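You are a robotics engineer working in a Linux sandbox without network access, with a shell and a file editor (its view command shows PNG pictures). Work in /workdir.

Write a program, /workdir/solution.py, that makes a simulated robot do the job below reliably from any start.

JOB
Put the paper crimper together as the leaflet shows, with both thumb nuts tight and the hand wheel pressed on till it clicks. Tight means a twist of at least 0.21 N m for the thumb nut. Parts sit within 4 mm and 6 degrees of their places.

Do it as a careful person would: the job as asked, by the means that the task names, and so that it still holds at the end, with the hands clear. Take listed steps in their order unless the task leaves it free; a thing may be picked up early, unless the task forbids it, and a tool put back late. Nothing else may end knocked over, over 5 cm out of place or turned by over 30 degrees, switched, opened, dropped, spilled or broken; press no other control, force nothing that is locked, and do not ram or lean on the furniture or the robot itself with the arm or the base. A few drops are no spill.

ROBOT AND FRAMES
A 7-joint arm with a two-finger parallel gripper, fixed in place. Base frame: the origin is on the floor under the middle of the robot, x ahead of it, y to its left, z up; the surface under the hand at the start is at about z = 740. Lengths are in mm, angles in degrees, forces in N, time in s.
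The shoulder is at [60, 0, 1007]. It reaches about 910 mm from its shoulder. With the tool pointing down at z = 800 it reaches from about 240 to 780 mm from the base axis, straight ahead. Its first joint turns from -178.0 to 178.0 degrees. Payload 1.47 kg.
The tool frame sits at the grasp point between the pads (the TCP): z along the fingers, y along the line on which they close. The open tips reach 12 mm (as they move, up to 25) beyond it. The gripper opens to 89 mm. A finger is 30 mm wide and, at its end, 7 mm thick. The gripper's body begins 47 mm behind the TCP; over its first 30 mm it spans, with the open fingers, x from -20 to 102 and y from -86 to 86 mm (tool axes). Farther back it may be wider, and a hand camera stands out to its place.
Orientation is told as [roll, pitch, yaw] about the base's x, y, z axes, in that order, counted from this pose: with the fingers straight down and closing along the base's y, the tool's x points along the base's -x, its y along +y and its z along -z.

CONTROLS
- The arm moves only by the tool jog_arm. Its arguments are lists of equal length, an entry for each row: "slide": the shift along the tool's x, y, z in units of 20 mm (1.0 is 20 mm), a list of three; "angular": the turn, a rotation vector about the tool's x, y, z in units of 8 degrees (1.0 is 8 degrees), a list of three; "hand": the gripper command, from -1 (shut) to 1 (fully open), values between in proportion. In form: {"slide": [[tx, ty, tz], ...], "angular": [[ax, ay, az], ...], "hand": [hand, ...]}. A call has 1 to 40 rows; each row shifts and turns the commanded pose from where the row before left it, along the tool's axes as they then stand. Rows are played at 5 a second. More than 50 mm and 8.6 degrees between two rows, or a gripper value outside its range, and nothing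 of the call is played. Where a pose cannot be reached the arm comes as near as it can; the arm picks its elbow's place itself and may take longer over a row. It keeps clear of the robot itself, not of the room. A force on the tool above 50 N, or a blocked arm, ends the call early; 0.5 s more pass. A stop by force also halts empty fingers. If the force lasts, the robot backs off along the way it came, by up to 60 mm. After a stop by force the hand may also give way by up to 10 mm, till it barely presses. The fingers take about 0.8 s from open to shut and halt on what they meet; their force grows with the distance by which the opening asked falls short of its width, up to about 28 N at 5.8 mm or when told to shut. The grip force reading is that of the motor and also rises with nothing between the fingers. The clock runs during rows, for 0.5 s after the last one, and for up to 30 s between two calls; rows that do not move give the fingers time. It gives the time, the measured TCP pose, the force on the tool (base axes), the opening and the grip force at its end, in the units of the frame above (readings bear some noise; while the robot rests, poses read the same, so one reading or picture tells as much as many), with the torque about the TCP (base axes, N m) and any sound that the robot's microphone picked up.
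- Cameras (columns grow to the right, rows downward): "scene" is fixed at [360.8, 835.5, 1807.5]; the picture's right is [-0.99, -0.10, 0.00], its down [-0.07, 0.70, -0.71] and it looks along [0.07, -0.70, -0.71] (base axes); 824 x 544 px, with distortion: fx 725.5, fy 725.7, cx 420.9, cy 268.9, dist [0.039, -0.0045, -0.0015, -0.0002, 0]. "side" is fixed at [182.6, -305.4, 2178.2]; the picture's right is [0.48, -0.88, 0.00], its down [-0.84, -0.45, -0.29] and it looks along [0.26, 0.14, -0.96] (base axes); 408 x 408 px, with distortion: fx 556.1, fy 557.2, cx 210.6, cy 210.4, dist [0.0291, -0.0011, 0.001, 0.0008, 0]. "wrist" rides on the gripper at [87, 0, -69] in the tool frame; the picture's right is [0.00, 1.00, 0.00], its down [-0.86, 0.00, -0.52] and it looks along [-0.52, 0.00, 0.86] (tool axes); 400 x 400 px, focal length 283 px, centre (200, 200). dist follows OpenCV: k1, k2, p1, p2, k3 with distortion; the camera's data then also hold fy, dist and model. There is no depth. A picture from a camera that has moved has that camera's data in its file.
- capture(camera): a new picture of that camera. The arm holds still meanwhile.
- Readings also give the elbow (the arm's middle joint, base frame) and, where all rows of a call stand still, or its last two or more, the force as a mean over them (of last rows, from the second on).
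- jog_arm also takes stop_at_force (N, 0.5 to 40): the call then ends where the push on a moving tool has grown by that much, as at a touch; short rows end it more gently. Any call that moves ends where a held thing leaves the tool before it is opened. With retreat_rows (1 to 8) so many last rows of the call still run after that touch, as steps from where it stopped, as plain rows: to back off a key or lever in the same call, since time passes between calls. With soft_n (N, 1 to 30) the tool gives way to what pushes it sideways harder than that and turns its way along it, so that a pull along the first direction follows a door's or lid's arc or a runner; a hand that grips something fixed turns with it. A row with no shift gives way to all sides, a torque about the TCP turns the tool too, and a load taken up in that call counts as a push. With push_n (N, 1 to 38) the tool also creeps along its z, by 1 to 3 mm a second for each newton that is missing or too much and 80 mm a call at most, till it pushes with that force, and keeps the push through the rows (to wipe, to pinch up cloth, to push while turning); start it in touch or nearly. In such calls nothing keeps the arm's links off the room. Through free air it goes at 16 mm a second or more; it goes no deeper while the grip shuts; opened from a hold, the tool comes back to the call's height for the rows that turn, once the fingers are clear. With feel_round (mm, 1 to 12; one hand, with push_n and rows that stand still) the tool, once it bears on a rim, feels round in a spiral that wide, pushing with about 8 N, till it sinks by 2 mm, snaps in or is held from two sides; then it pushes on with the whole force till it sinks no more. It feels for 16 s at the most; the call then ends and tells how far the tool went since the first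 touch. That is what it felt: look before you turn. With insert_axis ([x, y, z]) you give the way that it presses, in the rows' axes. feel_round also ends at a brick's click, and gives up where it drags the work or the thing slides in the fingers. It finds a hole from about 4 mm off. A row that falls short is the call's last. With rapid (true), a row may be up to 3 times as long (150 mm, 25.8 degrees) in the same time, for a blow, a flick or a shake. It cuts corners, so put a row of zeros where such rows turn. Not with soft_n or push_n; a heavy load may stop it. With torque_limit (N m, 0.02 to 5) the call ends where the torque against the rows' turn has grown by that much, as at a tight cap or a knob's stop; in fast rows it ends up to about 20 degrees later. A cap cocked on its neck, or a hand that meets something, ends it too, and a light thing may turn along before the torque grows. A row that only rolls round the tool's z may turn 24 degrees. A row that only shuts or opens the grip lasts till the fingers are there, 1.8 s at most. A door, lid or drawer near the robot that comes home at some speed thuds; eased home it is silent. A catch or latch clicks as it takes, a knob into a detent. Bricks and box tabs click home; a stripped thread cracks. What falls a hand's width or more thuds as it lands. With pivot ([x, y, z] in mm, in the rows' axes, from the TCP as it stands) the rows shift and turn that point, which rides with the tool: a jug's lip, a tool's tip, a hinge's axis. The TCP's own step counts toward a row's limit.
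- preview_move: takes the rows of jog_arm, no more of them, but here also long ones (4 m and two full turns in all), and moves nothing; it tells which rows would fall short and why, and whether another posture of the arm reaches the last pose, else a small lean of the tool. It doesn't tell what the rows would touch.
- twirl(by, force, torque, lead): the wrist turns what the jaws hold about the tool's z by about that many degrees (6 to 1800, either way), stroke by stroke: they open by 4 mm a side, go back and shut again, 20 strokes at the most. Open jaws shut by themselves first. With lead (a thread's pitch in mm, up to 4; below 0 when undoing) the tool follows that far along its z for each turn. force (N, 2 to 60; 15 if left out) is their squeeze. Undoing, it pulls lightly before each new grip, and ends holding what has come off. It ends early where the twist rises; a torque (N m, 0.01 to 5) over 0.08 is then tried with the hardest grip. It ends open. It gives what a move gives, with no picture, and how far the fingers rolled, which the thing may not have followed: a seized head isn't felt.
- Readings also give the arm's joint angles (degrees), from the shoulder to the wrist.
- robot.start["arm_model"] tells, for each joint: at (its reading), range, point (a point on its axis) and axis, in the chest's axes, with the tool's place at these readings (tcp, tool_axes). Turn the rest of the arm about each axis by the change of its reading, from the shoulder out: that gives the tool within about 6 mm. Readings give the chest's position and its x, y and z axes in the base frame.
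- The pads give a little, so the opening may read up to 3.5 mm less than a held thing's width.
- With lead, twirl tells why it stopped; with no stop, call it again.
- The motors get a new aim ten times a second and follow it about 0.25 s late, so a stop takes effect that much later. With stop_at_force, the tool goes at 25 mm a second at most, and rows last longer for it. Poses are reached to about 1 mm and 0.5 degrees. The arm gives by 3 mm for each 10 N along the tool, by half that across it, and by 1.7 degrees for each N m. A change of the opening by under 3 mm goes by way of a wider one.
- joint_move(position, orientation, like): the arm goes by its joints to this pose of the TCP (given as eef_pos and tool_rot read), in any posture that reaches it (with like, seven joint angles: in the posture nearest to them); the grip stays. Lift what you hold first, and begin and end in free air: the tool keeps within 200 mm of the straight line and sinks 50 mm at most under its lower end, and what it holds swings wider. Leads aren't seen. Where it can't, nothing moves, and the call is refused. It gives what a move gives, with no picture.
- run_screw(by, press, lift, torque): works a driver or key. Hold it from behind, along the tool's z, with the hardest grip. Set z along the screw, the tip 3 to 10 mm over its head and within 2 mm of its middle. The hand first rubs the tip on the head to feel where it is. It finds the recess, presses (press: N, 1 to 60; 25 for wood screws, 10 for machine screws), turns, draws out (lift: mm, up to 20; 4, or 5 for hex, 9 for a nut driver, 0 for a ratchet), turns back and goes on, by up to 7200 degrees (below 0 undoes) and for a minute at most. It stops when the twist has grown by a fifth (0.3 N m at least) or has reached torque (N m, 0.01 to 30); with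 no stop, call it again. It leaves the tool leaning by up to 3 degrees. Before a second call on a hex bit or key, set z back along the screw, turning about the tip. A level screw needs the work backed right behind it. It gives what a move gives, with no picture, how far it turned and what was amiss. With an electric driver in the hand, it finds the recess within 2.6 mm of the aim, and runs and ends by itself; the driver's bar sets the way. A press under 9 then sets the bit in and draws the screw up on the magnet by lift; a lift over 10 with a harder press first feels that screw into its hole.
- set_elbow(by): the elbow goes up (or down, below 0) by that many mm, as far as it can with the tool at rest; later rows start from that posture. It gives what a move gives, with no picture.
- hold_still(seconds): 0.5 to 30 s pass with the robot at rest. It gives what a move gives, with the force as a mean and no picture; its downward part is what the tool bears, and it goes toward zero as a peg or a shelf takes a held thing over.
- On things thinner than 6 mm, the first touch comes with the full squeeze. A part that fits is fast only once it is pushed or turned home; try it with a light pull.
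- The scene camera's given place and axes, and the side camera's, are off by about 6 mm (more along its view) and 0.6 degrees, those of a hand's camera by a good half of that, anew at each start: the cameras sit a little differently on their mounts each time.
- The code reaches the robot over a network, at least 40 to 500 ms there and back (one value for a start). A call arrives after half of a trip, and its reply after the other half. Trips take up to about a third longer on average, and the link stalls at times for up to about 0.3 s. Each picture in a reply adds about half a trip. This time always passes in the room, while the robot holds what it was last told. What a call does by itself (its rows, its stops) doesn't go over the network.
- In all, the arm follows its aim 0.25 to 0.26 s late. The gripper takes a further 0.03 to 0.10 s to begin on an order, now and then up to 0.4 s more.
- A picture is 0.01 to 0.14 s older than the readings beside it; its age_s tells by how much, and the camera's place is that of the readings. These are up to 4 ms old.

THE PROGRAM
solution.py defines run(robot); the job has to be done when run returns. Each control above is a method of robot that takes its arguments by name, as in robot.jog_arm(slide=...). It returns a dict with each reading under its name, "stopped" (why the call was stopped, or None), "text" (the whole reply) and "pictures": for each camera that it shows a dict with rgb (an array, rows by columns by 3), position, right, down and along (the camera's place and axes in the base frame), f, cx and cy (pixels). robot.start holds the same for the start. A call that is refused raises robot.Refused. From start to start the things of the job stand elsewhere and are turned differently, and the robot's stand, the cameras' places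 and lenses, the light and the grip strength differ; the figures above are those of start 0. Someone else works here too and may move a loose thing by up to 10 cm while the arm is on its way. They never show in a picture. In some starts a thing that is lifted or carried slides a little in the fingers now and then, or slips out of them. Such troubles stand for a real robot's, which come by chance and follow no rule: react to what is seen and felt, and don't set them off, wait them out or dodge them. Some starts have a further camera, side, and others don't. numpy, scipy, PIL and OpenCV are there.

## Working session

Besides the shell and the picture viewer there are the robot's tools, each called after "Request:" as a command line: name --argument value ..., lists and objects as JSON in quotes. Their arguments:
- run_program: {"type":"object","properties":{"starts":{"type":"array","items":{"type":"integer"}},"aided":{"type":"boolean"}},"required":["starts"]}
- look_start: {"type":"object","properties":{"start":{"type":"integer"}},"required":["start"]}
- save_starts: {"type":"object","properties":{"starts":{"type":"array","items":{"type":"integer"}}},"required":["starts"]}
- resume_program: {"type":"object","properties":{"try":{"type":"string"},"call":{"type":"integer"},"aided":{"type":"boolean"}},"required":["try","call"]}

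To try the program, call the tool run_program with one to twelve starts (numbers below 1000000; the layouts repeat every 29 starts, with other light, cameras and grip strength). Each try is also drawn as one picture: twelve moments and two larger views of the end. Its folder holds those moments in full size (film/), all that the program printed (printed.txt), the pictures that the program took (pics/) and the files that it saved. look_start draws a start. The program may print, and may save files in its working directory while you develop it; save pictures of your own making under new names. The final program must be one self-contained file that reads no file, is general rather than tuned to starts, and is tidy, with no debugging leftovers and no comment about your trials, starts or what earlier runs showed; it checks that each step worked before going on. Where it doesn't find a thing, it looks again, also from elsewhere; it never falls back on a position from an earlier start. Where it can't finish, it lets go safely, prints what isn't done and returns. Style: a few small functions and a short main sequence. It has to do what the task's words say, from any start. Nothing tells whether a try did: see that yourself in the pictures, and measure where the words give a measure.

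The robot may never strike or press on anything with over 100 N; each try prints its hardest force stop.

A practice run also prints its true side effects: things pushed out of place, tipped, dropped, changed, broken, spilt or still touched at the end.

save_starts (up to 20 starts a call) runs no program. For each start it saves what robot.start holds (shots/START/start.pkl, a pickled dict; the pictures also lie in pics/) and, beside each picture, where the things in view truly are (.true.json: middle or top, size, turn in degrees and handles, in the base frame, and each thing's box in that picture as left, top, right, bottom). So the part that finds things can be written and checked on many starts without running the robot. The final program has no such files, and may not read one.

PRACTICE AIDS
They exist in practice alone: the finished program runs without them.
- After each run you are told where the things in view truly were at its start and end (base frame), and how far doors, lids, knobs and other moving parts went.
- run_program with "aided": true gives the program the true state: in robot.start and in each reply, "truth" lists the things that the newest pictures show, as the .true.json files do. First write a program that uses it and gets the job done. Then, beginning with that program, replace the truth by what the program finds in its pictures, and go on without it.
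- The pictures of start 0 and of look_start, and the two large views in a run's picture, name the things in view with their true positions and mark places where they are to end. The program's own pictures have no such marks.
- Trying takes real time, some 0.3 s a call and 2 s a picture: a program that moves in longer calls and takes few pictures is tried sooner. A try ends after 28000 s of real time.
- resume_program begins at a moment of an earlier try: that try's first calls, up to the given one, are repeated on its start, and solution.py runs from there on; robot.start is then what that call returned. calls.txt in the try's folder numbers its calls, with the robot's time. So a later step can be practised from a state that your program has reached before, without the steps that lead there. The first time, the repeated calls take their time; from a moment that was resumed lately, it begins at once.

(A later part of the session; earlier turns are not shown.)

```bash
cd /workdir; cat src/30_vision.py src/40_arm.py
```

```text
# ---------------------------------------------------------------- pictures

def colour_masks(rgb):
    """Which pixels have each of the kit's colours, with the table taken as grey."""
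    image = cv2.GaussianBlur(rgb.astype(np.float32) + 1, (0, 0), .7)
    light = image.mean(2)
    tint = np.median((image / light[..., None])[(light > 60) & (light < 235)], axis=0)
    r, g, b = (image / tint).transpose(2, 0, 1)
    spread = 1 - np.minimum(np.minimum(r, g), b) / np.maximum(np.maximum(r, g), b)
    around = cv2.blur(cv2.morphologyEx(light, cv2.MORPH_CLOSE, np.ones((85, 85))), (31, 31))
    black = (light < .58 * np.minimum(around, np.median(light) * 1.1)) & (spread < .35)
    glare = (rgb > 240).any(2) & (rgb > 200).all(2)
    return {"green": (g > 1.05 * r) & (g > 1.08 * b) & (r > .9 * b),
            "brass": (b < .86 * r) & (g - b > .58 * (r - b)) & (g < 1.02 * r),
            "red": (g < .68 * r) & (np.abs(g - b) < .13 * r),
            "cream": (b < .96 * r) & (b > .65 * r) & (g > .93 * r) & (g < 1.03 * r) | glare,
            "grey": (spread < .18) & (b > .95 * r) | glare,
            "black": black}


class View:
    """A picture of the hand camera, with the tool's pose and what may hide things in it."""

    def __init__(self, picture, tool, mount, opening, screens=()):
        self.tool, self.mount, self.opening = tool, mount, opening
        self.focal, self.centre = picture["f"], np.array([picture["cx"], picture["cy"]])
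        self.screens = [Thing(finger_shape(round(opening)), tool), *screens]
        self.rgb = np.asarray(picture["rgb"])
        self.size = np.array(self.rgb.shape[1::-1])
        r, g, b = np.float32(self.rgb * (180 / max(np.median(self.rgb), 60))).transpose(2, 0, 1)
        self.image = cv2.GaussianBlur(np.dstack([(r + g + b) / 3, r - g, b - (r + g) / 2]), (0, 0), .5)
        self.colours = colour_masks(self.rgb)

    @property
    def camera(self):
        return self.tool @ self.mount

    def pixels(self, points):
        seen = apply(inv(self.camera), points)
        return seen[:, :2] / np.maximum(seen[:, 2:], 1) * self.focal + self.centre

    def on_level(self, pixels, z):
        rays = np.c_[(np.atleast_2d(pixels) - self.centre) / self.focal, np.ones(np.size(pixels) // 2)]
        rays = rays @ self.camera[:3, :3].T
        return self.camera[:3, 3] + rays * (z - self.camera[2, 3]) / np.minimum(rays[:, 2:], -1e-3)

    def shows(self, points, screened=True):
        """Which of the points lie in the picture, with nothing known before them."""
        uv = self.pixels(points)
        shown = (uv > 2).all(1) & (uv < self.size - 3).all(1)
        for screen in self.screens if screened else ():
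            back = inv(screen.pose)
            shown &= ~screen.shape.hides(apply(back, points), apply(back, self.camera[:3, 3]), .4)
        return shown

    def edges(self, shape, T, screened=True):
        """Points, pixels, normals in the picture and weights of the edges that a shape would show."""
        point, tangent, outline = shape.seen_from(apply(inv(T), self.camera[:3, 3]))
        point, ahead = apply(T, point), apply(T, point + .1 * tangent)
        uv = self.pixels(point)
        along = self.pixels(ahead) - uv
        length = norm(along, axis=1)
        keep = self.shows(point, screened) & (length > .01)
        normal = along[keep, ::-1] * (-1, 1) / length[keep, None]
        weight = length[keep] / length.max() * np.where(outline[keep], 1, .5)
        return point[keep], uv[keep], normal, weight

    def nearest_edge(self, uv, normal, reach):
        """How far along each normal the picture has an edge, and how clear that is (0 to 1)."""
        steps = np.arange(-reach - 1, reach + 1.01, .5)
        profile = 0
        for aside in (-1, 0, 1):
            at = (uv + aside * normal[:, ::-1] * (-1, 1))[:, None] + steps[:, None] * normal[:, None]
            profile += cv2.remap(self.image, at.astype(np.float32), None, cv2.INTER_CUBIC,
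                                 borderMode=cv2.BORDER_REPLICATE) / 3
        slope = norm(profile[:, 2:] - profile[:, :-2], axis=2)
        before, here, after, steps = slope[:, :-2], slope[:, 1:-1], slope[:, 2:], steps[2:-2]
        merit = (here >= before) * (here > after) * (here > 2) * np.sqrt(here) * np.exp(-1.4 * (steps / reach) ** 2)
        best = np.arange(len(uv)), merit.argmax(1)
        fine = .25 * (before - after)[best] / np.minimum((before - 2 * here + after)[best], -1e-6)
        found = merit[best] > 0
        return found * (steps[best[1]] + fine), found * np.minimum(here[best] / 10, 1)

    def silhouette(self, thing, grow=0):
        mask = np.zeros(self.rgb.shape[:2], np.uint8)
        for solid in thing.shape.solids:
            uv = self.pixels(apply(thing.pose, solid)).clip(-5000, 5000)
            cv2.fillConvexPoly(mask, cv2.convexHull(uv.round().astype(np.int32)), 1)
        return cv2.dilate(mask, np.ones((2 * grow + 1,) * 2)) > 0

    def share(self, colour, points):
        """The share of the points in sight that have the colour."""
        u, v = self.pixels(points[self.shows(points)]).round().astype(int).T
        return self.colours[colour][v, u].mean() if len(u) else 0


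# ---------------------------------------------------------------- fitting shapes to pictures

# How far a pose may be off, along and about its axes.
ON_TABLE = np.array([20, 20, 1e-3, 1e-3, 1e-3, 30])
JUST_GRIPPED = np.array([3, .5, 1e-3, 1e-3, 1e-3, 1e-3])
IN_FINGERS = np.array([.7, .5, 1.5, 1e-3, 1.5, 1e-3])
IN_SEAT = np.array([2, 2, 2, 2, 2, 2])


def edge_misses(view, shape, T, reach):
    """A shape's edge points, by how many pixels the picture's edges miss them, the weights of the
    misses, and how each changes as its point moves."""
    point, uv, normal, weight = view.edges(shape, T)
    if not len(point):
        return point, weight, weight, point
    miss, clarity = view.nearest_edge(uv, normal, reach)
    seen = apply(inv(view.camera), point)
    rate = np.c_[normal, -(normal * seen[:, :2]).sum(1) / seen[:, 2]] * view.focal / seen[:, 2:]
    return point, miss, weight * clarity, rate @ view.camera[:3, :3].T


def sensitivity(point, rate, axes):
    """How the misses change as the points shift along and turn about the given axes."""
    rate = rate @ axes[:3, :3]
    return np.c_[rate, np.radians(np.cross(apply(inv(axes), point), rate))]


def robust_step(rows, miss, weight, reach, moved, spread):
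    """The step that best removes the misses, where strays count little and a prior holds it back."""
    step, prior = np.zeros(len(spread)), 1 / spread ** 2
    for _ in range(6):
        w = weight / (1 + ((miss - rows @ step) / (.25 * reach)) ** 2)
        step = np.linalg.solve(rows.T @ (rows * w[:, None]) + np.diag(prior), rows.T @ (w * miss) - prior * moved)
    return step


def fit(views, shape, T, spread=ON_TABLE, axes=None, reaches=(4, 3, 2, 1.5, 1.5)):
    """Moves the pose T till the shape's edges lie on those of the views."""
    axes = pose(apply(T, shape.middle)) if axes is None else axes
    moved = np.zeros(6)
    for reach in reaches:
        now = axes @ twist(moved) @ inv(axes) @ T
        point, miss, weight, rate = map(np.concatenate, zip(*(edge_misses(v, shape, now, reach) for v in views)))
        moved += robust_step(sensitivity(point, rate, axes @ twist(moved)), miss, weight, reach, moved, spread)
    return axes @ twist(moved) @ inv(axes) @ T


def support(view, shape, T):
    """The share of a shape's edges in sight that the picture bears out."""
    _, uv, normal, weight = view.edges(shape, T)
    if len(uv) < 20:
        return 0
    miss, clarity = view.nearest_edge(uv, normal, 2)
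    return np.average(clarity * np.exp(-(miss / .9) ** 2), weights=weight)


def likeness(view, kind, T):
    """How well a part at this pose explains the picture, from 0 to 1."""
    return support(view, kind.shape, T) * min(1, view.share(kind.colour, apply(T, kind.shape.core)) / .5)


def calibrate(views, frame):
    """Fits the camera's mount and the frame's pose together, to views of the frame from many sides."""
    moved, spread = np.zeros(12), np.r_[5, 5, 8, .6, .6, .6, ON_TABLE]
    for reach in (10, 8, 6, 4, 3, 2, 2, 1.5, 1.5, 1.5, 1.5):
        here, found = frame @ twist(moved[6:]), []
        for view in views:
            view.mount = CAMERA_MOUNT @ twist(moved[:6])
            point, miss, weight, rate = edge_misses(view, FRAME, here, reach)
            found.append((np.c_[-sensitivity(point, rate, view.camera), sensitivity(point, rate, here)], miss, weight))
        moved += robust_step(*map(np.concatenate, zip(*found)), reach, moved, spread)
    return CAMERA_MOUNT @ twist(moved[:6]), frame @ twist(moved[6:])


# ---------------------------------------------------------------- searching pictures

def edge_maps(view):
    """For eight directions, how clear an edge of that direction lies at or beside each pixel."""
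    dx, dy = (cv2.Sobel(view.image, cv2.CV_32F, *order) / 8 for order in ((1, 0), (0, 1)))
    xx, yy, xy = (dx * dx).sum(2), (dy * dy).sum(2), (dx * dy).sum(2)
    slope, angle = np.sqrt(xx + yy), np.arctan2(2 * xy, xx - yy) / 2
    clarity = slope ** 2 / (slope ** 2 + 25)
    return [cv2.blur(clarity * np.cos(angle - k * np.pi / 8) ** 10, (2, 2)) for k in range(8)]


def search(view, maps, shape, poses, radius, colour=None, keep=3):
    """Slides the shape's edges at each of the poses over the picture; gives the best placings."""
    layers = np.stack([*maps, view.colours[colour] if colour else maps[0] * 0]).astype(np.float32)
    layers = np.pad(layers, ((0, 0), (radius, radius), (radius, radius)))
    windows = np.lib.stride_tricks.sliding_window_view(layers, (2 * radius + 1,) * 2, axis=(1, 2))
    found = []
    for T in poses:
        _, uv, normal, weight = view.edges(shape, T, screened=False)
        core = apply(T, shape.core[::3])
        core = view.pixels(core[view.shows(core, screened=False)]).round().astype(int)
        if len(uv) < 20:
            continue
        some = slice(None, None, 1 + len(uv) // 200)
        u, v = uv[some].round().astype(int).T
        direction = (np.arctan2(normal[some, 1], normal[some, 0]) * 8 / np.pi).round().astype(int) % 8
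        merit = np.tensordot(weight[some] / weight[some].sum(), windows[direction, v, u], 1)
        merit += .4 * windows[8, core[:, 1], core[:, 0]].sum(0) / max(len(core), 1)
        middle = apply(T, shape.middle)
        offset = np.array(np.unravel_index(merit.argmax(), merit.shape))[::-1] - radius
        moved = view.on_level(view.pixels([middle]) + offset, middle[2])[0]
        found.append((merit.max(), pose(moved - middle) @ T))
    return [T for _, T in sorted(found, key=lambda item: -item[0])[:keep]]


def lying_at(kind, xy, yaw, rest=None):
    """The pose of a part with its middle over xy: as it is laid out, or resting in another way."""
    T = turn(z=yaw) @ (np.eye(4) if rest is None else rest)
    lowest = apply(T, kind.shape.corners)[:, 2].min() - (kind.raised if rest is None else 0)
    return pose([*(xy - apply(T, kind.shape.middle)[:2]), TABLE - lowest]) @ T


def best_part(view, maps, kind, xy, radius, fallen=False, guesses=()):
    """The part of this kind that best explains the picture within radius (mm) of xy."""
    scale = view.focal / norm(view.camera[:3, 3] - [*xy, TABLE])
    step = min(10, np.degrees(4.5 / (scale * kind.shape.high[0])))
    options = list(guesses)
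    for rest in [None] + (kind.rests if fallen else []):
        yaws = np.arange(0, kind.symmetry if rest is None else 360, step)
        poses = [lying_at(kind, xy, yaw, rest) for yaw in yaws]
        options += search(view, maps, kind.shape, poses, int(radius * scale) + 1, kind.colour)
    options = [fit([view], kind.shape, T, reaches=(4, 3, 2, 1.5, 1.5)) for T in options]
    parts = [Thing(kind.shape, T, kind, likeness(view, kind, T)) for T in options]
    return max(parts, key=lambda part: part.score, default=None)


def find_parts(view, kinds, free, fallen=False):
    """All likely parts of these kinds among the free pixels of a view."""
    maps, found = edge_maps(view), []
    scale = view.focal / (view.camera[2, 3] - TABLE)
    for kind in kinds:
        size = np.sort((kind.shape.high - kind.shape.low)[:2])[0] * scale
        cue = view.colours[kind.colour].astype(np.float32) if kind.colour != "grey" else 2 * np.max(maps, axis=0)
        left = free.copy()
        for _ in range(kind.count + 5):
            dense = cv2.GaussianBlur(cue * left, (0, 0), .45 * size)
            v, u = np.unravel_index((dense * left).argmax(), dense.shape)
            if dense[v, u] < .15:
                break
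            xy = view.on_level((u, v), TABLE + kind.raised + kind.shape.middle[2])[0, :2]
            part = best_part(view, maps, kind, xy, 6 + .6 * kind.shape.high[0], fallen)
            left &= cv2.circle(np.ones(left.shape, np.uint8), (int(u), int(v)), int(.6 * size), 0, -1) > 0
            if part and part.score > .3:
                part.score *= view.shows(apply(part.pose, kind.shape.core)).mean()
                left &= ~view.silhouette(part, 3)
                found.append(part)
                if part.score > .5:
                    free = free & ~view.silhouette(part, 3)
    return found


def shows_hole(view, T):
    """Whether the wheel's face toward -x has the hole, judged by the face in sight; None if neither is."""
    eye = apply(inv(T), view.camera[:3, 3]) - WHEEL.shape.middle
    face = np.copysign(WHEEL.shape.high[0], eye[0])
    disc = np.vstack([polygon(r, 16) for r in range(1, 9)])
    points = apply(T, np.insert(disc, 0, face, axis=1) + WHEEL.shape.middle)
    if abs(eye[0]) < .4 * norm(eye) or not view.shows(points).all():
        return None
    u, v = view.pixels(points).round().astype(int).T
    colour, shading = view.image[v, u, :2], np.c_[np.ones(len(disc)), disc, disc ** 2, disc.prod(1)]
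    detail = colour - shading @ np.linalg.lstsq(shading, colour, rcond=None)[0]
    return bool((norm(detail.std(0)) > .085 * norm(colour.mean(0))) == (face < 0))


def right_way_round(view, kind, T):
    """Turns a pose about if the wheel's hole or the drive roller's long end shows at the other end."""
    turned = T @ turn(z=180)
    if kind is DRIVE:
        return turned if support(view, SHAFT_END, turned) > support(view, SHAFT_END, T) + .1 else T
    return turned if kind is WHEEL and shows_hole(view, T) is False else T


def find_frame(view):
    """The frame stands where a picture from above is greenest in the size of its plate."""
    maps, size = edge_maps(view), int(140 * view.focal / (view.camera[2, 3] - TABLE))
    dense = cv2.blur(view.colours["green"].astype(np.float32), (size, size), borderType=cv2.BORDER_CONSTANT)
    v, u = np.unravel_index(dense.argmax(), dense.shape)
    middle = pose(view.on_level((u, v), TABLE)[0])
    poses = search(view, maps, FRAME, [middle @ turn(z=yaw) for yaw in range(-45, 46, 3)], size // 2, "green")
    frames = [fit([view], FRAME, T) for T in poses]
    return max(frames, key=lambda T: support(view, FRAME, T), default=None)


def find_leaflet(views, near):
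    """The leaflet that stands near this point and faces the robot."""
    def merit(T):
        return sum(support(view, LEAFLET, T) * len(view.edges(LEAFLET, T)[0]) for view in views)

    poses = [pose(near + (0, y, 0)) @ turn(z=yaw) for y in (-60, 0, 60) for yaw in range(-24, 25, 2)]
    best = max((fit(views, LEAFLET, T) for view in views for T in search(view, edge_maps(view), LEAFLET, poses, 45)),
               key=merit, default=poses[len(poses) // 2])
    return max((fit(views, LEAFLET, best @ shift(x, y)) for x in (-14, -7, 0) for y in range(-24, 25, 8)), key=merit)


def find_wall(view, frame):
    """The y of the table's right edge, where a wall stands."""
    ys = np.arange(frame[1, 3] - 380, view.on_level((view.size[0] - 8, 100), TABLE)[0, 1], -1)
    uv = view.pixels([(x, y, TABLE) for y in ys for x in range(560, 860, 10)]).reshape(len(ys), -1, 2)
    light = cv2.remap(view.image, np.float32(uv), None, cv2.INTER_LINEAR, borderMode=cv2.BORDER_REPLICATE)[..., 0]
    step = np.median(np.abs(light[4:] - light[:-4]), axis=1)
    return ys[np.argmax(step > .7 * step.max()) + 2] if step.max() > 5 else ys[-1]


# ---------------------------------------------------------------- the arm

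def camera_pose(picture):
    axes = np.transpose([picture["right"], picture["down"], picture["along"]])
    return pose(picture["position"], Rotation.from_matrix(axes).as_matrix())


class Arm:
    """The arm's joints, its plain moves, its fingers and its camera."""

    def __init__(self, robot):
        self.robot, self.reading = robot, robot.start
        model, chest = robot.start["arm_model"], robot.start["chest position"]
        self.zero, self.ranges = np.array(model["at"]), np.transpose(model["range"]).astype(float)
        self.pivots, self.axes = np.add(model["point"], chest), np.array(model["axis"])
        self.home = pose(np.add(model["tcp"], chest), np.transpose(model["tool_axes"]))
        self.ranges[0, [3, 5]] = 30, 5     # the elbow and the wrist stay a little bent
        self.aim, self.hand, self.mount = self.tool, 1., CAMERA_MOUNT
        self.camera_offset = (camera_pose(robot.start["pictures"]["wrist"]) - self.tool @ CAMERA_MOUNT)[:3, 3]

    @property
    def tool(self):
        tilt = Rotation.from_euler("xyz", self.reading["tool_rot"], degrees=True).as_matrix()
        return pose(self.reading["eef_pos"], tilt) @ FINGERS_DOWN

    @property
    def joints(self):
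        return np.array(self.reading["joint angles"])

    @property
    def opening(self):
        return self.reading["gripper_width"]

    @property
    def force(self):
        return np.array(self.reading["force"])

    def chain(self, joints):
        """The tool's pose and the joints' pivots and axes at these joint angles."""
        turns = Rotation.from_rotvec(self.axes * (joints - self.zero)[:, None], degrees=True).as_matrix()
        T, pivots, axes = np.eye(4), [], []
        for R, pivot, axis in zip(turns, self.pivots, self.axes):
            pivots.append(apply(T, pivot))
            axes.append(T[:3, :3] @ axis)
            T = T @ pose(pivot - R @ pivot, R)
        return T @ self.home, np.array(pivots), np.array(axes)

    def posture(self, T):
        """The joint angles that put the tool at T with the elbow up, or None."""
        bearing = heading(np.c_[T[:2, 3] - self.pivots[0, :2]])
        joints = np.array([bearing, 15, 0, 100, 0, 70, bearing - heading(T)])
        for _ in range(25):
            at, pivots, axes = self.chain(joints)
            error = np.r_[T[:3, 3] - at[:3, 3], 200 * Rotation.from_matrix(T[:3, :3] @ at[:3, :3].T).as_rotvec()]
            if norm(error) < .2:
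                joints[6] = (joints[6] + 180) % 360 - 180
                return joints if np.all((joints > self.ranges[0] + 3) & (joints < self.ranges[1] - 3)) else None
            rates = np.c_[np.cross(axes, at[:3, 3] - pivots), 200 * axes].T * [1, 1, 0, 1, 1, 1, 1]
            step = np.degrees(rates.T @ np.linalg.solve(rates @ rates.T + 25 * np.eye(6), error))
            joints += step * min(1, 25 / np.abs(step).max())
        return None

    def move(self, T):
        """Goes by the joints to T: exact, but blind to touches."""
        joints = self.posture(T)
        if joints is None:
            raise Setback("a place is out of the arm's reach")
        angles = Rotation.from_matrix((T @ FINGERS_DOWN)[:3, :3]).as_euler("xyz", degrees=True)
        try:
            self.reading = self.robot.joint_move(position=T[:3, 3].tolist(), orientation=angles.tolist(),
                                                 like=joints.tolist())
        except self.robot.Refused as refusal:
            raise Setback(str(refusal)) from None
        self.aim = T
        if self.reading["stopped"]:
            self.aim = self.tool
            raise Setback(self.reading["stopped"])

    def jog(self, rows, **options):
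        """Plays rows of shift (mm) and turn (degrees) along the tool's axes; tells if it was stopped."""
        rows = np.array(rows, float)
        self.reading = self.robot.jog_arm(slide=(rows[:, :3] / 20).tolist(), angular=(rows[:, 3:] / 8).tolist(),
                                          hand=[self.hand] * len(rows), **options)
        for row in rows:
            self.aim = self.aim @ twist(row)
        if self.reading["stopped"] or "push_n" in options:
            self.aim = self.tool
        if "left the tool" in str(self.reading["stopped"]):
            raise Setback("the part has slipped out")
        return bool(self.reading["stopped"])

    def slide(self, position, touch=None, stride=4):
        """Takes the tool straight to a position; tells if a touch (N) stopped it on the way."""
        way = apply(inv(self.aim), position)
        count = int(np.clip(np.ceil(norm(way) / stride), 1, 40))
        return self.jog([[*way / count, 0, 0, 0]] * count, **({"stop_at_force": touch} if touch else {}))

    def open(self, width):
        self.hand = float(np.clip(2 * width / FULLY_OPEN - 1, -1, 1))
        self.jog(np.zeros((1, 6)))

    def twirl(self, torque, lead):
        """Screws on what the fingers hold, for a minute at most; tells if the torque was reached."""
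        self.reading = self.robot.twirl(by=1080, force=15, torque=torque, lead=lead)
        self.aim, self.hand = self.tool, 2 * self.opening / FULLY_OPEN - 1
        return "torque asked for" in self.reading["text"]

    def look(self, screens=()):
        picture = self.robot.capture(camera="wrist")["pictures"]["wrist"]
        tool = pose(-self.camera_offset) @ camera_pose(picture) @ inv(CAMERA_MOUNT)
        return View(picture, tool, self.mount, self.opening, screens)
```

```bash
cd /workdir; cat src/50_bench.py
```

```text
# ---------------------------------------------------------------- the bench

HOLD = turn(x=180)      # fingers down, the camera toward +x
LIFT = 55               # the hand comes and goes this far over a part, clear of whatever else lies about
SPARE = 14              # the fingers open this much wider than a part
SURE = .6               # likeness from which a part counts as seen


def looking_down(x, y, height=430):
    return shift(x, y, TABLE + height) @ HOLD @ turn(z=90) @ inv(CAMERA_MOUNT)


def roller_rest(parts):
    """Where the rest stands under the rollers; beside a single roller it may be on either side."""
    places = [part.pose @ shift(0, s * 32, -part.height) for part in parts if part.height > 4 for s in SIDES]
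    shared = [a for a, b in combinations(places, 2) if norm((a - b)[:3, 3]) < 12]
    return [Thing(ROLLER_REST, T) for T in shared or places]


class Bench:
    """What is known to be on the table, and the arm's ways round it."""

    def __init__(self, robot):
        self.arm, self.surveys = Arm(robot), 0
        self.frame = self.wall = None
        self.held = self.gripped = None      # in the tool's axes: the part now, and as it was and looked at first
        self.fixed, self.rest, self.loose, self.fitted = [], [], [], []

    @property
    def things(self):
        return self.fixed + self.rest + self.loose + self.fitted

    def in_hand(self, tool):
        return [Thing(self.held.shape, tool @ self.held.pose)] if self.held else []

    def movers(self, tool, opening, laden=True):
        return [Thing(hand_shape(round(opening)), tool)] + (self.in_hand(tool) if laden else [])

    def clearance(self, joints, opening, without=None, laden=True):
        """How far the forearm, the hand and what it holds stay from the things."""
        tool, pivots, _ = self.arm.chain(joints)
        forearm = np.linspace(pivots[3], pivots[5], 6)
        return min([gap(mover, t) for mover in self.movers(tool, opening, laden) for t in self.things if t is not without]
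                   + [thing.distance(forearm).min() - 58 for thing in self.fixed] + [30])

    def room(self, tool, opening, without=None, laden=False):
        """The least clearance on the way down to this pose, or -99 if it is out of reach."""
        if self.movers(tool, opening)[0].height < 1.5:
            return -99
        postures = [self.arm.posture(shift(z=z) @ tool) for z in (0, LIFT)]
        if any(joints is None for joints in postures) or np.abs(postures[0] - postures[1]).max() > 45:
            return -99
        return min(self.clearance(joints, opening, without, laden) for joints in np.linspace(*postures, 3))

    def headroom(self, joints):
        """Like the clearance, but keeping high over the table too."""
        lowest = min(mover.height for mover in self.movers(self.arm.chain(joints)[0], self.arm.opening))
        return min(self.clearance(joints, self.arm.opening), lowest - 38)

    def is_clear(self, postures):
        margin = min(12, self.headroom(postures[0]) - 2, max(self.headroom(postures[-1]) - 2, 1))
        for a, b in pairwise(postures):
            count = int(np.abs((b - a) * [1, 1, 1, 1, .5, .6, .25]).max() / 1.5) + 3
            if any(self.headroom(joints) < margin for joints in np.linspace(a, b, count)[1:]):
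                return False
        return True

    def travel(self, goal):
        """Takes the tool to the goal by the lowest route that is clear."""
        start = self.arm.tool
        for rise, inward in product((0, 30, 60, 100, 150, 210), (0, .4)):
            level = max(start[2, 3], goal[2, 3]) + rise
            raised = [pose(np.r_[-inward * T[:2, 3] / norm(T[:2, 3]), 1] * (level - T[2, 3])) @ T for T in (start, goal)]
            for over in ([], raised[:1], raised[1:], raised) if rise == 0 else (raised[:1], raised[1:], raised):
                postures = [self.arm.posture(T) for T in (*over, goal)]
                if all(joints is not None for joints in postures) and self.is_clear([self.arm.joints, *postures]):
                    for T in (*over, goal):
                        self.arm.move(T)
                    return
        raise Setback("the arm has no clear way")

    def look(self):
        return self.arm.look(self.fixed + self.fitted)

    def look_from(self, tool):
        self.travel(tool)
        return self.look()

    def explore(self):
        """Finds the frame, the leaflets and the wall, learns how the camera sits, and finds the parts."""
        for y in (0, 150, -150):
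            frame = find_frame(view := self.look_from(looking_down(605, y)))
            if frame is not None and support(view, FRAME, frame) > .25:
                break
        else:
            raise Unfinished("the frame is not to be seen")
        high = [self.look_from(looking_down(605, frame[1, 3] + y)) for y in (240, 60, -120, -290)]
        close = [self.look_from(frame @ turn(z=yaw) @ shift(10, 0, 165) @ HOLD) for yaw in (-90, 0, 90)]
        opposite = [T for view in close[::2] for T in search(view, edge_maps(view), FRAME, [frame], 28, "green")]
        frame[:3, 3] = np.mean(opposite or [frame], axis=0)[:3, 3]
        self.arm.mount, self.frame = calibrate([view] + high + close, frame)
        if min(support(view, FRAME, self.frame) for view in close) < .45:
            raise Unfinished("the frame does not look as it should")
        self.wall = find_wall(high[-1], self.frame)
        leaflet = find_leaflet(high, self.frame[:3, 3] + (165, 0, 0))
        other = find_leaflet(high[:2], leaflet[:3, 3] + (0, 570, 0))
        self.fixed = [Thing(FRAME, self.frame), Thing(WALL, shift(0, self.wall, TABLE)), Thing(LEAFLET, leaflet)]
        self.fixed += [Thing(LEAFLET, other)] if support(high[0], LEAFLET, other) > .4 else []
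        for view in high:
            view.screens += self.fixed
            self.note_parts(view)
        self.survey()
        self.rest = roller_rest(self.loose)

    def missing(self):
        """The kinds of which not every part is accounted for."""
        known = [thing.kind for thing in self.loose + self.fitted + [self.held] if thing]
        return [kind for kind in KINDS if known.count(kind) < kind.count]

    def note_parts(self, view):
        """Adds the missing parts that a view shows."""
        v, u = np.indices(view.rgb.shape[:2])
        x, y, _ = view.on_level(np.c_[u.ravel(), v.ravel()], TABLE).T.reshape(3, *u.shape)
        free = (x > 260) & (x < 1000) & (y > self.wall)
        for thing in view.screens + self.loose:
            free &= ~view.silhouette(thing, 2)
        for part in sorted(find_parts(view, self.missing(), free, self.surveys > 0), key=lambda part: -part.score):
            if part.score > SURE and part.kind in self.missing() and all(gap(part, t) > -2 for t in self.loose):
                self.loose.append(part)

    def survey(self, near=None):
        """Looks over the table from one place after another, each time from others, till no part is missing."""
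        places = np.array(list(product((720, 490), self.frame[1, 3] + np.array([-270, -50, 170]))))
        if near is not None:
            self.loose = [part for part in self.loose if norm(part.middle[:2] - near[:2]) > 110]
            places = np.vstack([near[:2], places[np.argsort(norm(places - near[:2], axis=1))]])
        aside = 30 * np.sin(np.array([2, 3.7]) * self.surveys)
        for x, y in np.clip(places + aside, (420, self.wall + 130), (740, 450)):
            if self.missing():
                if self.arm.hand < 1:
                    self.arm.open(FULLY_OPEN)
                self.note_parts(self.look_from(looking_down(x, y, 360)))
        self.surveys += 1

    def recheck(self, part):
        """Looks at a part from close by and corrects its pose; tells if it is there."""
        view = self.look()
        seen = best_part(view, edge_maps(view), part.kind, part.middle[:2], 20, True, [part.pose])
        if not seen or seen.score < SURE - .1:
            return False
        twins = [seen.pose @ turn(z=yaw) for yaw in range(0, 360, min(part.kind.symmetry, 180))]
        part.pose = right_way_round(view, part.kind, min(twins, key=lambda T: norm(untwist(inv(part.pose) @ T)[3:])))
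        return True

    def seen_in_hand(self, view, T, spread=IN_FINGERS):
        part = self.held
        T = fit([view], part.shape, view.tool @ T, spread, view.tool, (3, 2, 1.5, 1.5))
        return Thing(part.shape, inv(view.tool) @ T, part.kind, likeness(view, part.kind, T))

    def note_hold(self):
        """Looks at the part just gripped and notes how it sits; tells if that is as it was meant."""
        view, meant = self.arm.look(), self.held
        self.held = self.seen_in_hand(view, meant.pose, JUST_GRIPPED)
        self.gripped = self.held.pose, self.seen_in_hand(view, self.held.pose)
        return self.gripped[1].score > .35 and np.abs(self.held.corners - meant.corners).max() < 3

    def check_hold(self):
        """Allows for a part that has slid a little down the pads; anything worse is a setback."""
        view, (gripped, before) = self.arm.look(), self.gripped
        now = max((self.seen_in_hand(view, shift(z=z) @ before.pose) for z in range(0, 13, 2)), key=lambda p: p.score)
        sunk = (now.middle - before.middle)[2]
        if now.score < .65 * before.score or np.abs(now.corners - before.corners - (0, 0, sunk)).max() > 2.5 or sunk > 5:
            raise Setback(f"the {now.kind.name} has slid in the fingers")
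        self.held.pose = shift(z=sunk * (sunk > 1)) @ gripped

    def free_spots(self, part):
        """Places on the table in easy reach with room round them for the part, the nearest first."""
        spots = np.array(list(product(range(380, 700, 25), np.arange(self.wall + 110, self.frame[1, 3] + 200, 25))))
        space = np.min([thing.distance(np.insert(spots, 2, TABLE + 8, axis=1)) for thing in self.things], axis=0)
        reach = norm(spots - self.arm.pivots[0, :2], axis=1)
        spots = spots[(space > norm(part.shape.high[:2]) + 25) & (reach > 340) & (reach < 680)]
        return spots[np.argsort(norm(spots - self.arm.tool[:2, 3], axis=1))]
```

```bash
cd /workdir; cat src/60_work.py
```

```text
# ---------------------------------------------------------------- taking parts up and setting them down

@dataclass
class Grip:
    pose: np.ndarray    # of the tool, in the part's axes
    width: float
    cost: float = 0


def fitting_grips(step):
    """The grips from straight above with which a part can be fitted."""
    kind = step.kind
    yaws = range(0, 360, {NUT: 30, WHEEL: 360}.get(kind, 180))
    asides = (0, -16, 16) if kind.shape.high[0] > 50 else (0,)
    return [Grip(turn(z=yaw) @ shift(step.offset + x, 0, kind.tip + tip_reach(kind.width)) @ HOLD, kind.width, abs(x) / 2)
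            for yaw, x in product(yaws, asides)]


def carrying_grips(part):
    """Grips across any two upright faces. Leaning, askew or at the near end, they reach farther."""
    grips, kind = [], part.kind
    squares, skews = (range(0, 360, 30), [0]) if kind is NUT else (range(0, 360, 90), [0, -14, 14, -28, 28])
    for square, skew in product(squares, skews):
        base = pose([*part.middle[:2], TABLE + part.height]) @ turn(z=heading(part.pose) + square + skew)
        width = np.ptp(apply(inv(base), part.corners)[:, 1])
        for lean, back in product((0, 10, 17, 25, 35, 44, 52, 59), (0, 7)) if width < FULLY_OPEN - SPARE else ():
            corner = shift(15 * min(1, lean / 40), 0, -tip_reach(width))
            tool = base @ shift(-back, 0, min(kind.tip + .5, 5)) @ turn(y=-lean) @ HOLD @ corner
            grips.append(Grip(inv(part.pose) @ tool, width, lean / 5 + abs(skew) / 3 + back + 3 * (square % 180 == 90)))
    return grips


def choose_grip(bench, part, grips, least):
    """The grip that leaves the hand most room at the least cost, or None."""
    best, most = None, -np.inf
    for grip in sorted(grips, key=lambda grip: grip.cost):
        if 24 - grip.cost > most:
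            tool = part.pose @ grip.pose
            room = bench.room(tool, grip.width + SPARE, part)
            merit = 2 * min(room, 12) - grip.cost - abs(heading(tool)) / 60
            if room > least and merit > most:
                best, most = grip, merit
    return best


def take(bench, part, grip, exact):
    """Grips a part and lifts it, unless a close look shows that it lies otherwise than was thought."""
    arm, expected = bench.arm, part.corners
    arm.open(grip.width + SPARE)
    bench.travel(shift(z=LIFT) @ part.pose @ grip.pose)
    if not bench.recheck(part):
        raise Setback(f"the {part.kind.name} is no longer there")
    tool = part.pose @ grip.pose
    if np.abs(part.corners - expected).max() > 6 or bench.room(tool, grip.width + SPARE, part) < 0:
        return False
    arm.move(shift(z=LIFT - 15) @ tool)
    if arm.slide(tool[:3, 3] + (0, 0, 1.5), touch=5):
        raise Setback(f"the fingers met something beside the {part.kind.name}")
    arm.move(tool)
    arm.open(0)
    error = apply(inv(tool), arm.tool[:3, 3])
    bench.held = Thing(part.shape, shift(-error[0], 0, -error[2]) @ inv(grip.pose), part.kind)
    if not .55 * grip.width < arm.opening < grip.width + 4 or exact and not bench.note_hold():
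        bench.held = None
        arm.open(grip.width + SPARE)
        raise Setback(f"the fingers missed the {part.kind.name}")
    bench.loose.remove(part)
    arm.slide(tool[:3, 3] + (0, 0, LIFT), stride=14)
    return True


def find_place(bench, step):
    """A pose on the table for the held part, from which it can be taken up for fitting."""
    arm, held = bench.arm, bench.held

    def effort(part):
        joints = arm.posture(part.pose @ inv(held.pose))
        return np.inf if joints is None else np.abs(joints - arm.joints).max()

    for xy in bench.free_spots(held)[:60]:
        parts = [Thing(held.shape, lying_at(held.kind, xy, yaw, turn()), held.kind) for yaw in range(0, 360, 20)]
        for part in sorted(parts, key=effort)[:6]:
            if bench.room(part.pose @ inv(held.pose), arm.opening + SPARE, laden=True) > 8 and (
                    held.kind is not step.kind or choose_grip(bench, part, fitting_grips(step), 8)):
                return part
    raise Unfinished(f"there is no room to set the {held.kind.name} down")


def set_down(bench, step):
    arm, part = bench.arm, find_place(bench, step)
    tool = part.pose @ inv(bench.held.pose)
    bench.travel(shift(z=LIFT) @ tool)
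    arm.slide(tool[:3, 3] + (0, 0, 15), touch=4)
    if arm.tool[2, 3] < tool[2, 3] + 30:
        arm.slide(tool[:3, 3] - (0, 0, .5), touch=3, stride=2)
    arm.open(arm.opening + SPARE)
    bench.held = None
    bench.loose.append(part)
    arm.slide(tool[:3, 3] + (0, 0, LIFT), stride=10)


def next_grip(bench, step):
    """A part and a grip to fit it with, or else one to bring it near or to move a neighbour away with."""
    parts = sorted((part for part in bench.loose if part.kind is step.kind), key=lambda part: norm(part.middle))
    beside = [other for other in bench.loose if other not in parts and any(gap(other, part) < 20 for part in parts)]
    for least in (3, 0):
        for part, exact in [*product(parts, [True]), *product(parts + beside, [False])]:
            if grip := choose_grip(bench, part, fitting_grips(step) if exact else carrying_grips(part), least):
                return part, grip, exact
    raise Setback(f"the hand cannot get at the {step.kind.name}" if parts else f"no {step.kind.name} is to be seen")


def fetch(bench, step):
    """Ends with the step's part in a grip for fitting."""
    for _ in range(8):
        part, grip, exact = next_grip(bench, step)
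        if take(bench, part, grip, exact):
            if exact:
                return
            set_down(bench, step)
    raise Setback(f"the {step.kind.name} could not be gripped")


# ---------------------------------------------------------------- fitting parts

TIGHT = .32         # N m that the nuts are twisted with
PITCH = .8


def lower(bench, step):
    """Brings the held part over its seat and lowers it in, feeling for the way if it catches."""
    arm = bench.arm
    seats = [bench.frame @ step.seat @ turn(z=yaw) for yaw in range(0, 360, step.kind.symmetry)]
    seat = min(seats, key=lambda seat: abs(heading(seat @ inv(bench.held.pose))))

    def tool_at(height):
        return shift(z=height) @ seat @ inv(bench.held.pose)

    def is_in():
        return arm.tool[2, 3] < tool_at(step.short + 4.2)[2, 3]

    bench.travel(tool_at(128 - step.seat[2, 3]))
    bench.check_hold()
    arm.move(tool_at(step.entry + 8))
    arm.move(tool_at(step.entry + 2))
    bench.check_hold()
    arm.move(tool_at(step.entry - 3))
    if arm.force[2] < 4:
        arm.slide(tool_at(step.short - 1.5)[:3, 3], touch=6)
    if not is_in():
        arm.slide(arm.tool[:3, 3] + (0, 0, 3))
        arm.jog(np.zeros((3, 6)), push_n=8, feel_round=4)
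    if not is_in():
        raise Setback(f"the {step.kind.name} does not go in")
    return tool_at(0)


def let_go(bench, step):
    arm = bench.arm
    arm.open(step.kind.width + 9)
    bench.held = None
    arm.slide([*arm.tool[:2, 3], TABLE + 150], stride=10)


def put_in(bench, step):
    lower(bench, step)
    let_go(bench, step)


def screw_on(bench, step):
    arm, goal = bench.arm, lower(bench, step)
    bench.held = None
    tight = any(arm.twirl(TIGHT, PITCH * (arm.tool[2, 3] > goal[2, 3] - 1)) for _ in range(5))
    let_go(bench, step)
    if not tight:
        raise Unfinished("a thumb nut does not get tight")


def press_on(bench, step):
    """Pushes the wheel along the shaft till it clicks, and draws the roller back to the middle."""
    arm, seat = bench.arm, bench.frame @ step.seat

    def move_to(out):
        arm.move(seat @ shift(x=out) @ inv(bench.held.pose))
        return abs(arm.force @ seat[:3, 0])

    bench.travel(seat @ shift(step.entry + 20, 0, 25) @ inv(bench.held.pose))
    bench.check_hold()
    move_to(step.entry + 8)
    bench.check_hold()
    for out in range(step.entry + 4, -24, -2):
        push = move_to(out)
        if (clicked := "snap" in arm.reading["text"]) or push > 20:
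            break
    if not clicked:
        move_to(step.entry + 8)
        raise Setback("the hand wheel does not click")
    move_to(0)
    let_go(bench, step)


def is_fitted(bench, step):
    """Looks at a seat from its own side; tells if the part is in it."""
    y = round(apply(step.seat, step.kind.shape.middle)[1])
    side = turn(z=90 * np.sign(y))
    view = bench.look_from(bench.frame @ side @ shift(abs(y) + 20, 0, 150) @ HOLD)
    seat, shape = bench.frame @ step.seat, step.kind.shape
    poses = [fit([view], shape, seat @ turn(z=yaw), IN_SEAT) for yaw in ((0, 10, 20) if step.kind is NUT else (0,))]
    part = max((Thing(shape, T, step.kind, likeness(view, step.kind, T)) for T in poses), key=lambda part: part.score)
    bench.last = part, seat
    return part.score > .45 and norm(part.middle - apply(seat, shape.middle)) < 4


# ---------------------------------------------------------------- the job

@dataclass
class Step:
    kind: Kind
    fit: object         # how it is done
    seat: np.ndarray    # the part's pose in the frame's axes
    entry: int          # how far short of its seat the part first meets a narrow fit
    short: float = 0    # how far short of its seat the hand stops
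    offset: float = 0   # where the part is held along its x, so that the hand clears the frame


STEPS = [*(Step(BLOCK, put_in, shift(0, s * 50, 18), 69, short=7) for s in SIDES),
         Step(DRIVE, put_in, shift(z=26.6) @ turn(z=90), 19),
         *(Step(BLOCK, put_in, shift(0, s * 50, 46), 41) for s in SIDES),
         Step(ROLLER, put_in, shift(z=54.6) @ turn(z=90), 19),
         *(Step(GUIDE, put_in, shift(s * 43, 0, 44), 9, offset=s * 5) for s in SIDES),
         Step(BRIDGE, put_in, shift(z=75) @ turn(z=90), 20),
         *(Step(NUT, screw_on, shift(*stud, 95), 12, short=6) for stud in STUDS),
         Step(WHEEL, press_on, shift(0, -81, 22.6) @ turn(z=-90), 14, offset=6)]


def free_hand(bench, step):
    """Rises from wherever the hand is, and sets down what it still holds."""
    arm = bench.arm
    if bench.held:
        arm.open(0)
        bench.held = bench.held if arm.opening > 5 else None
    arm.slide([*arm.tool[:2, 3], max(arm.tool[2, 3], TABLE + 160)], stride=10)
    if bench.held:
        set_down(bench, step)


def carry_out(bench, step):
    """Does one step; after a setback it frees the hand, looks round anew and begins the step again."""
    trouble = None
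    for _ in range(10):
        try:
            if trouble:
                near = bench.arm.tool[:3, 3]
                free_hand(bench, step)
                bench.survey(near)
            fetch(bench, step)
            step.fit(bench, step)
            if not is_fitted(bench, step):
                raise Setback(f"the {step.kind.name} is not in its place")
            bench.fitted.append(Thing(step.kind.shape, bench.frame @ step.seat, step.kind))
            return
        except Setback as setback:
            trouble = setback
    raise Unfinished(trouble)


def run(robot):
    bench, step = Bench(robot), STEPS[0]
    try:
        bench.explore()
        for step in STEPS:
            carry_out(bench, step)
        print("The paper crimper is put together.")
    except (Setback, Unfinished, robot.Refused) as trouble:
        print(f"Stopped: {trouble}. Not done:", ", ".join(step.kind.name for step in STEPS[len(bench.fitted):]))
    with suppress(Setback, Unfinished, robot.Refused):
        free_hand(bench, step)
        bench.travel(looking_down(500, 0))
```

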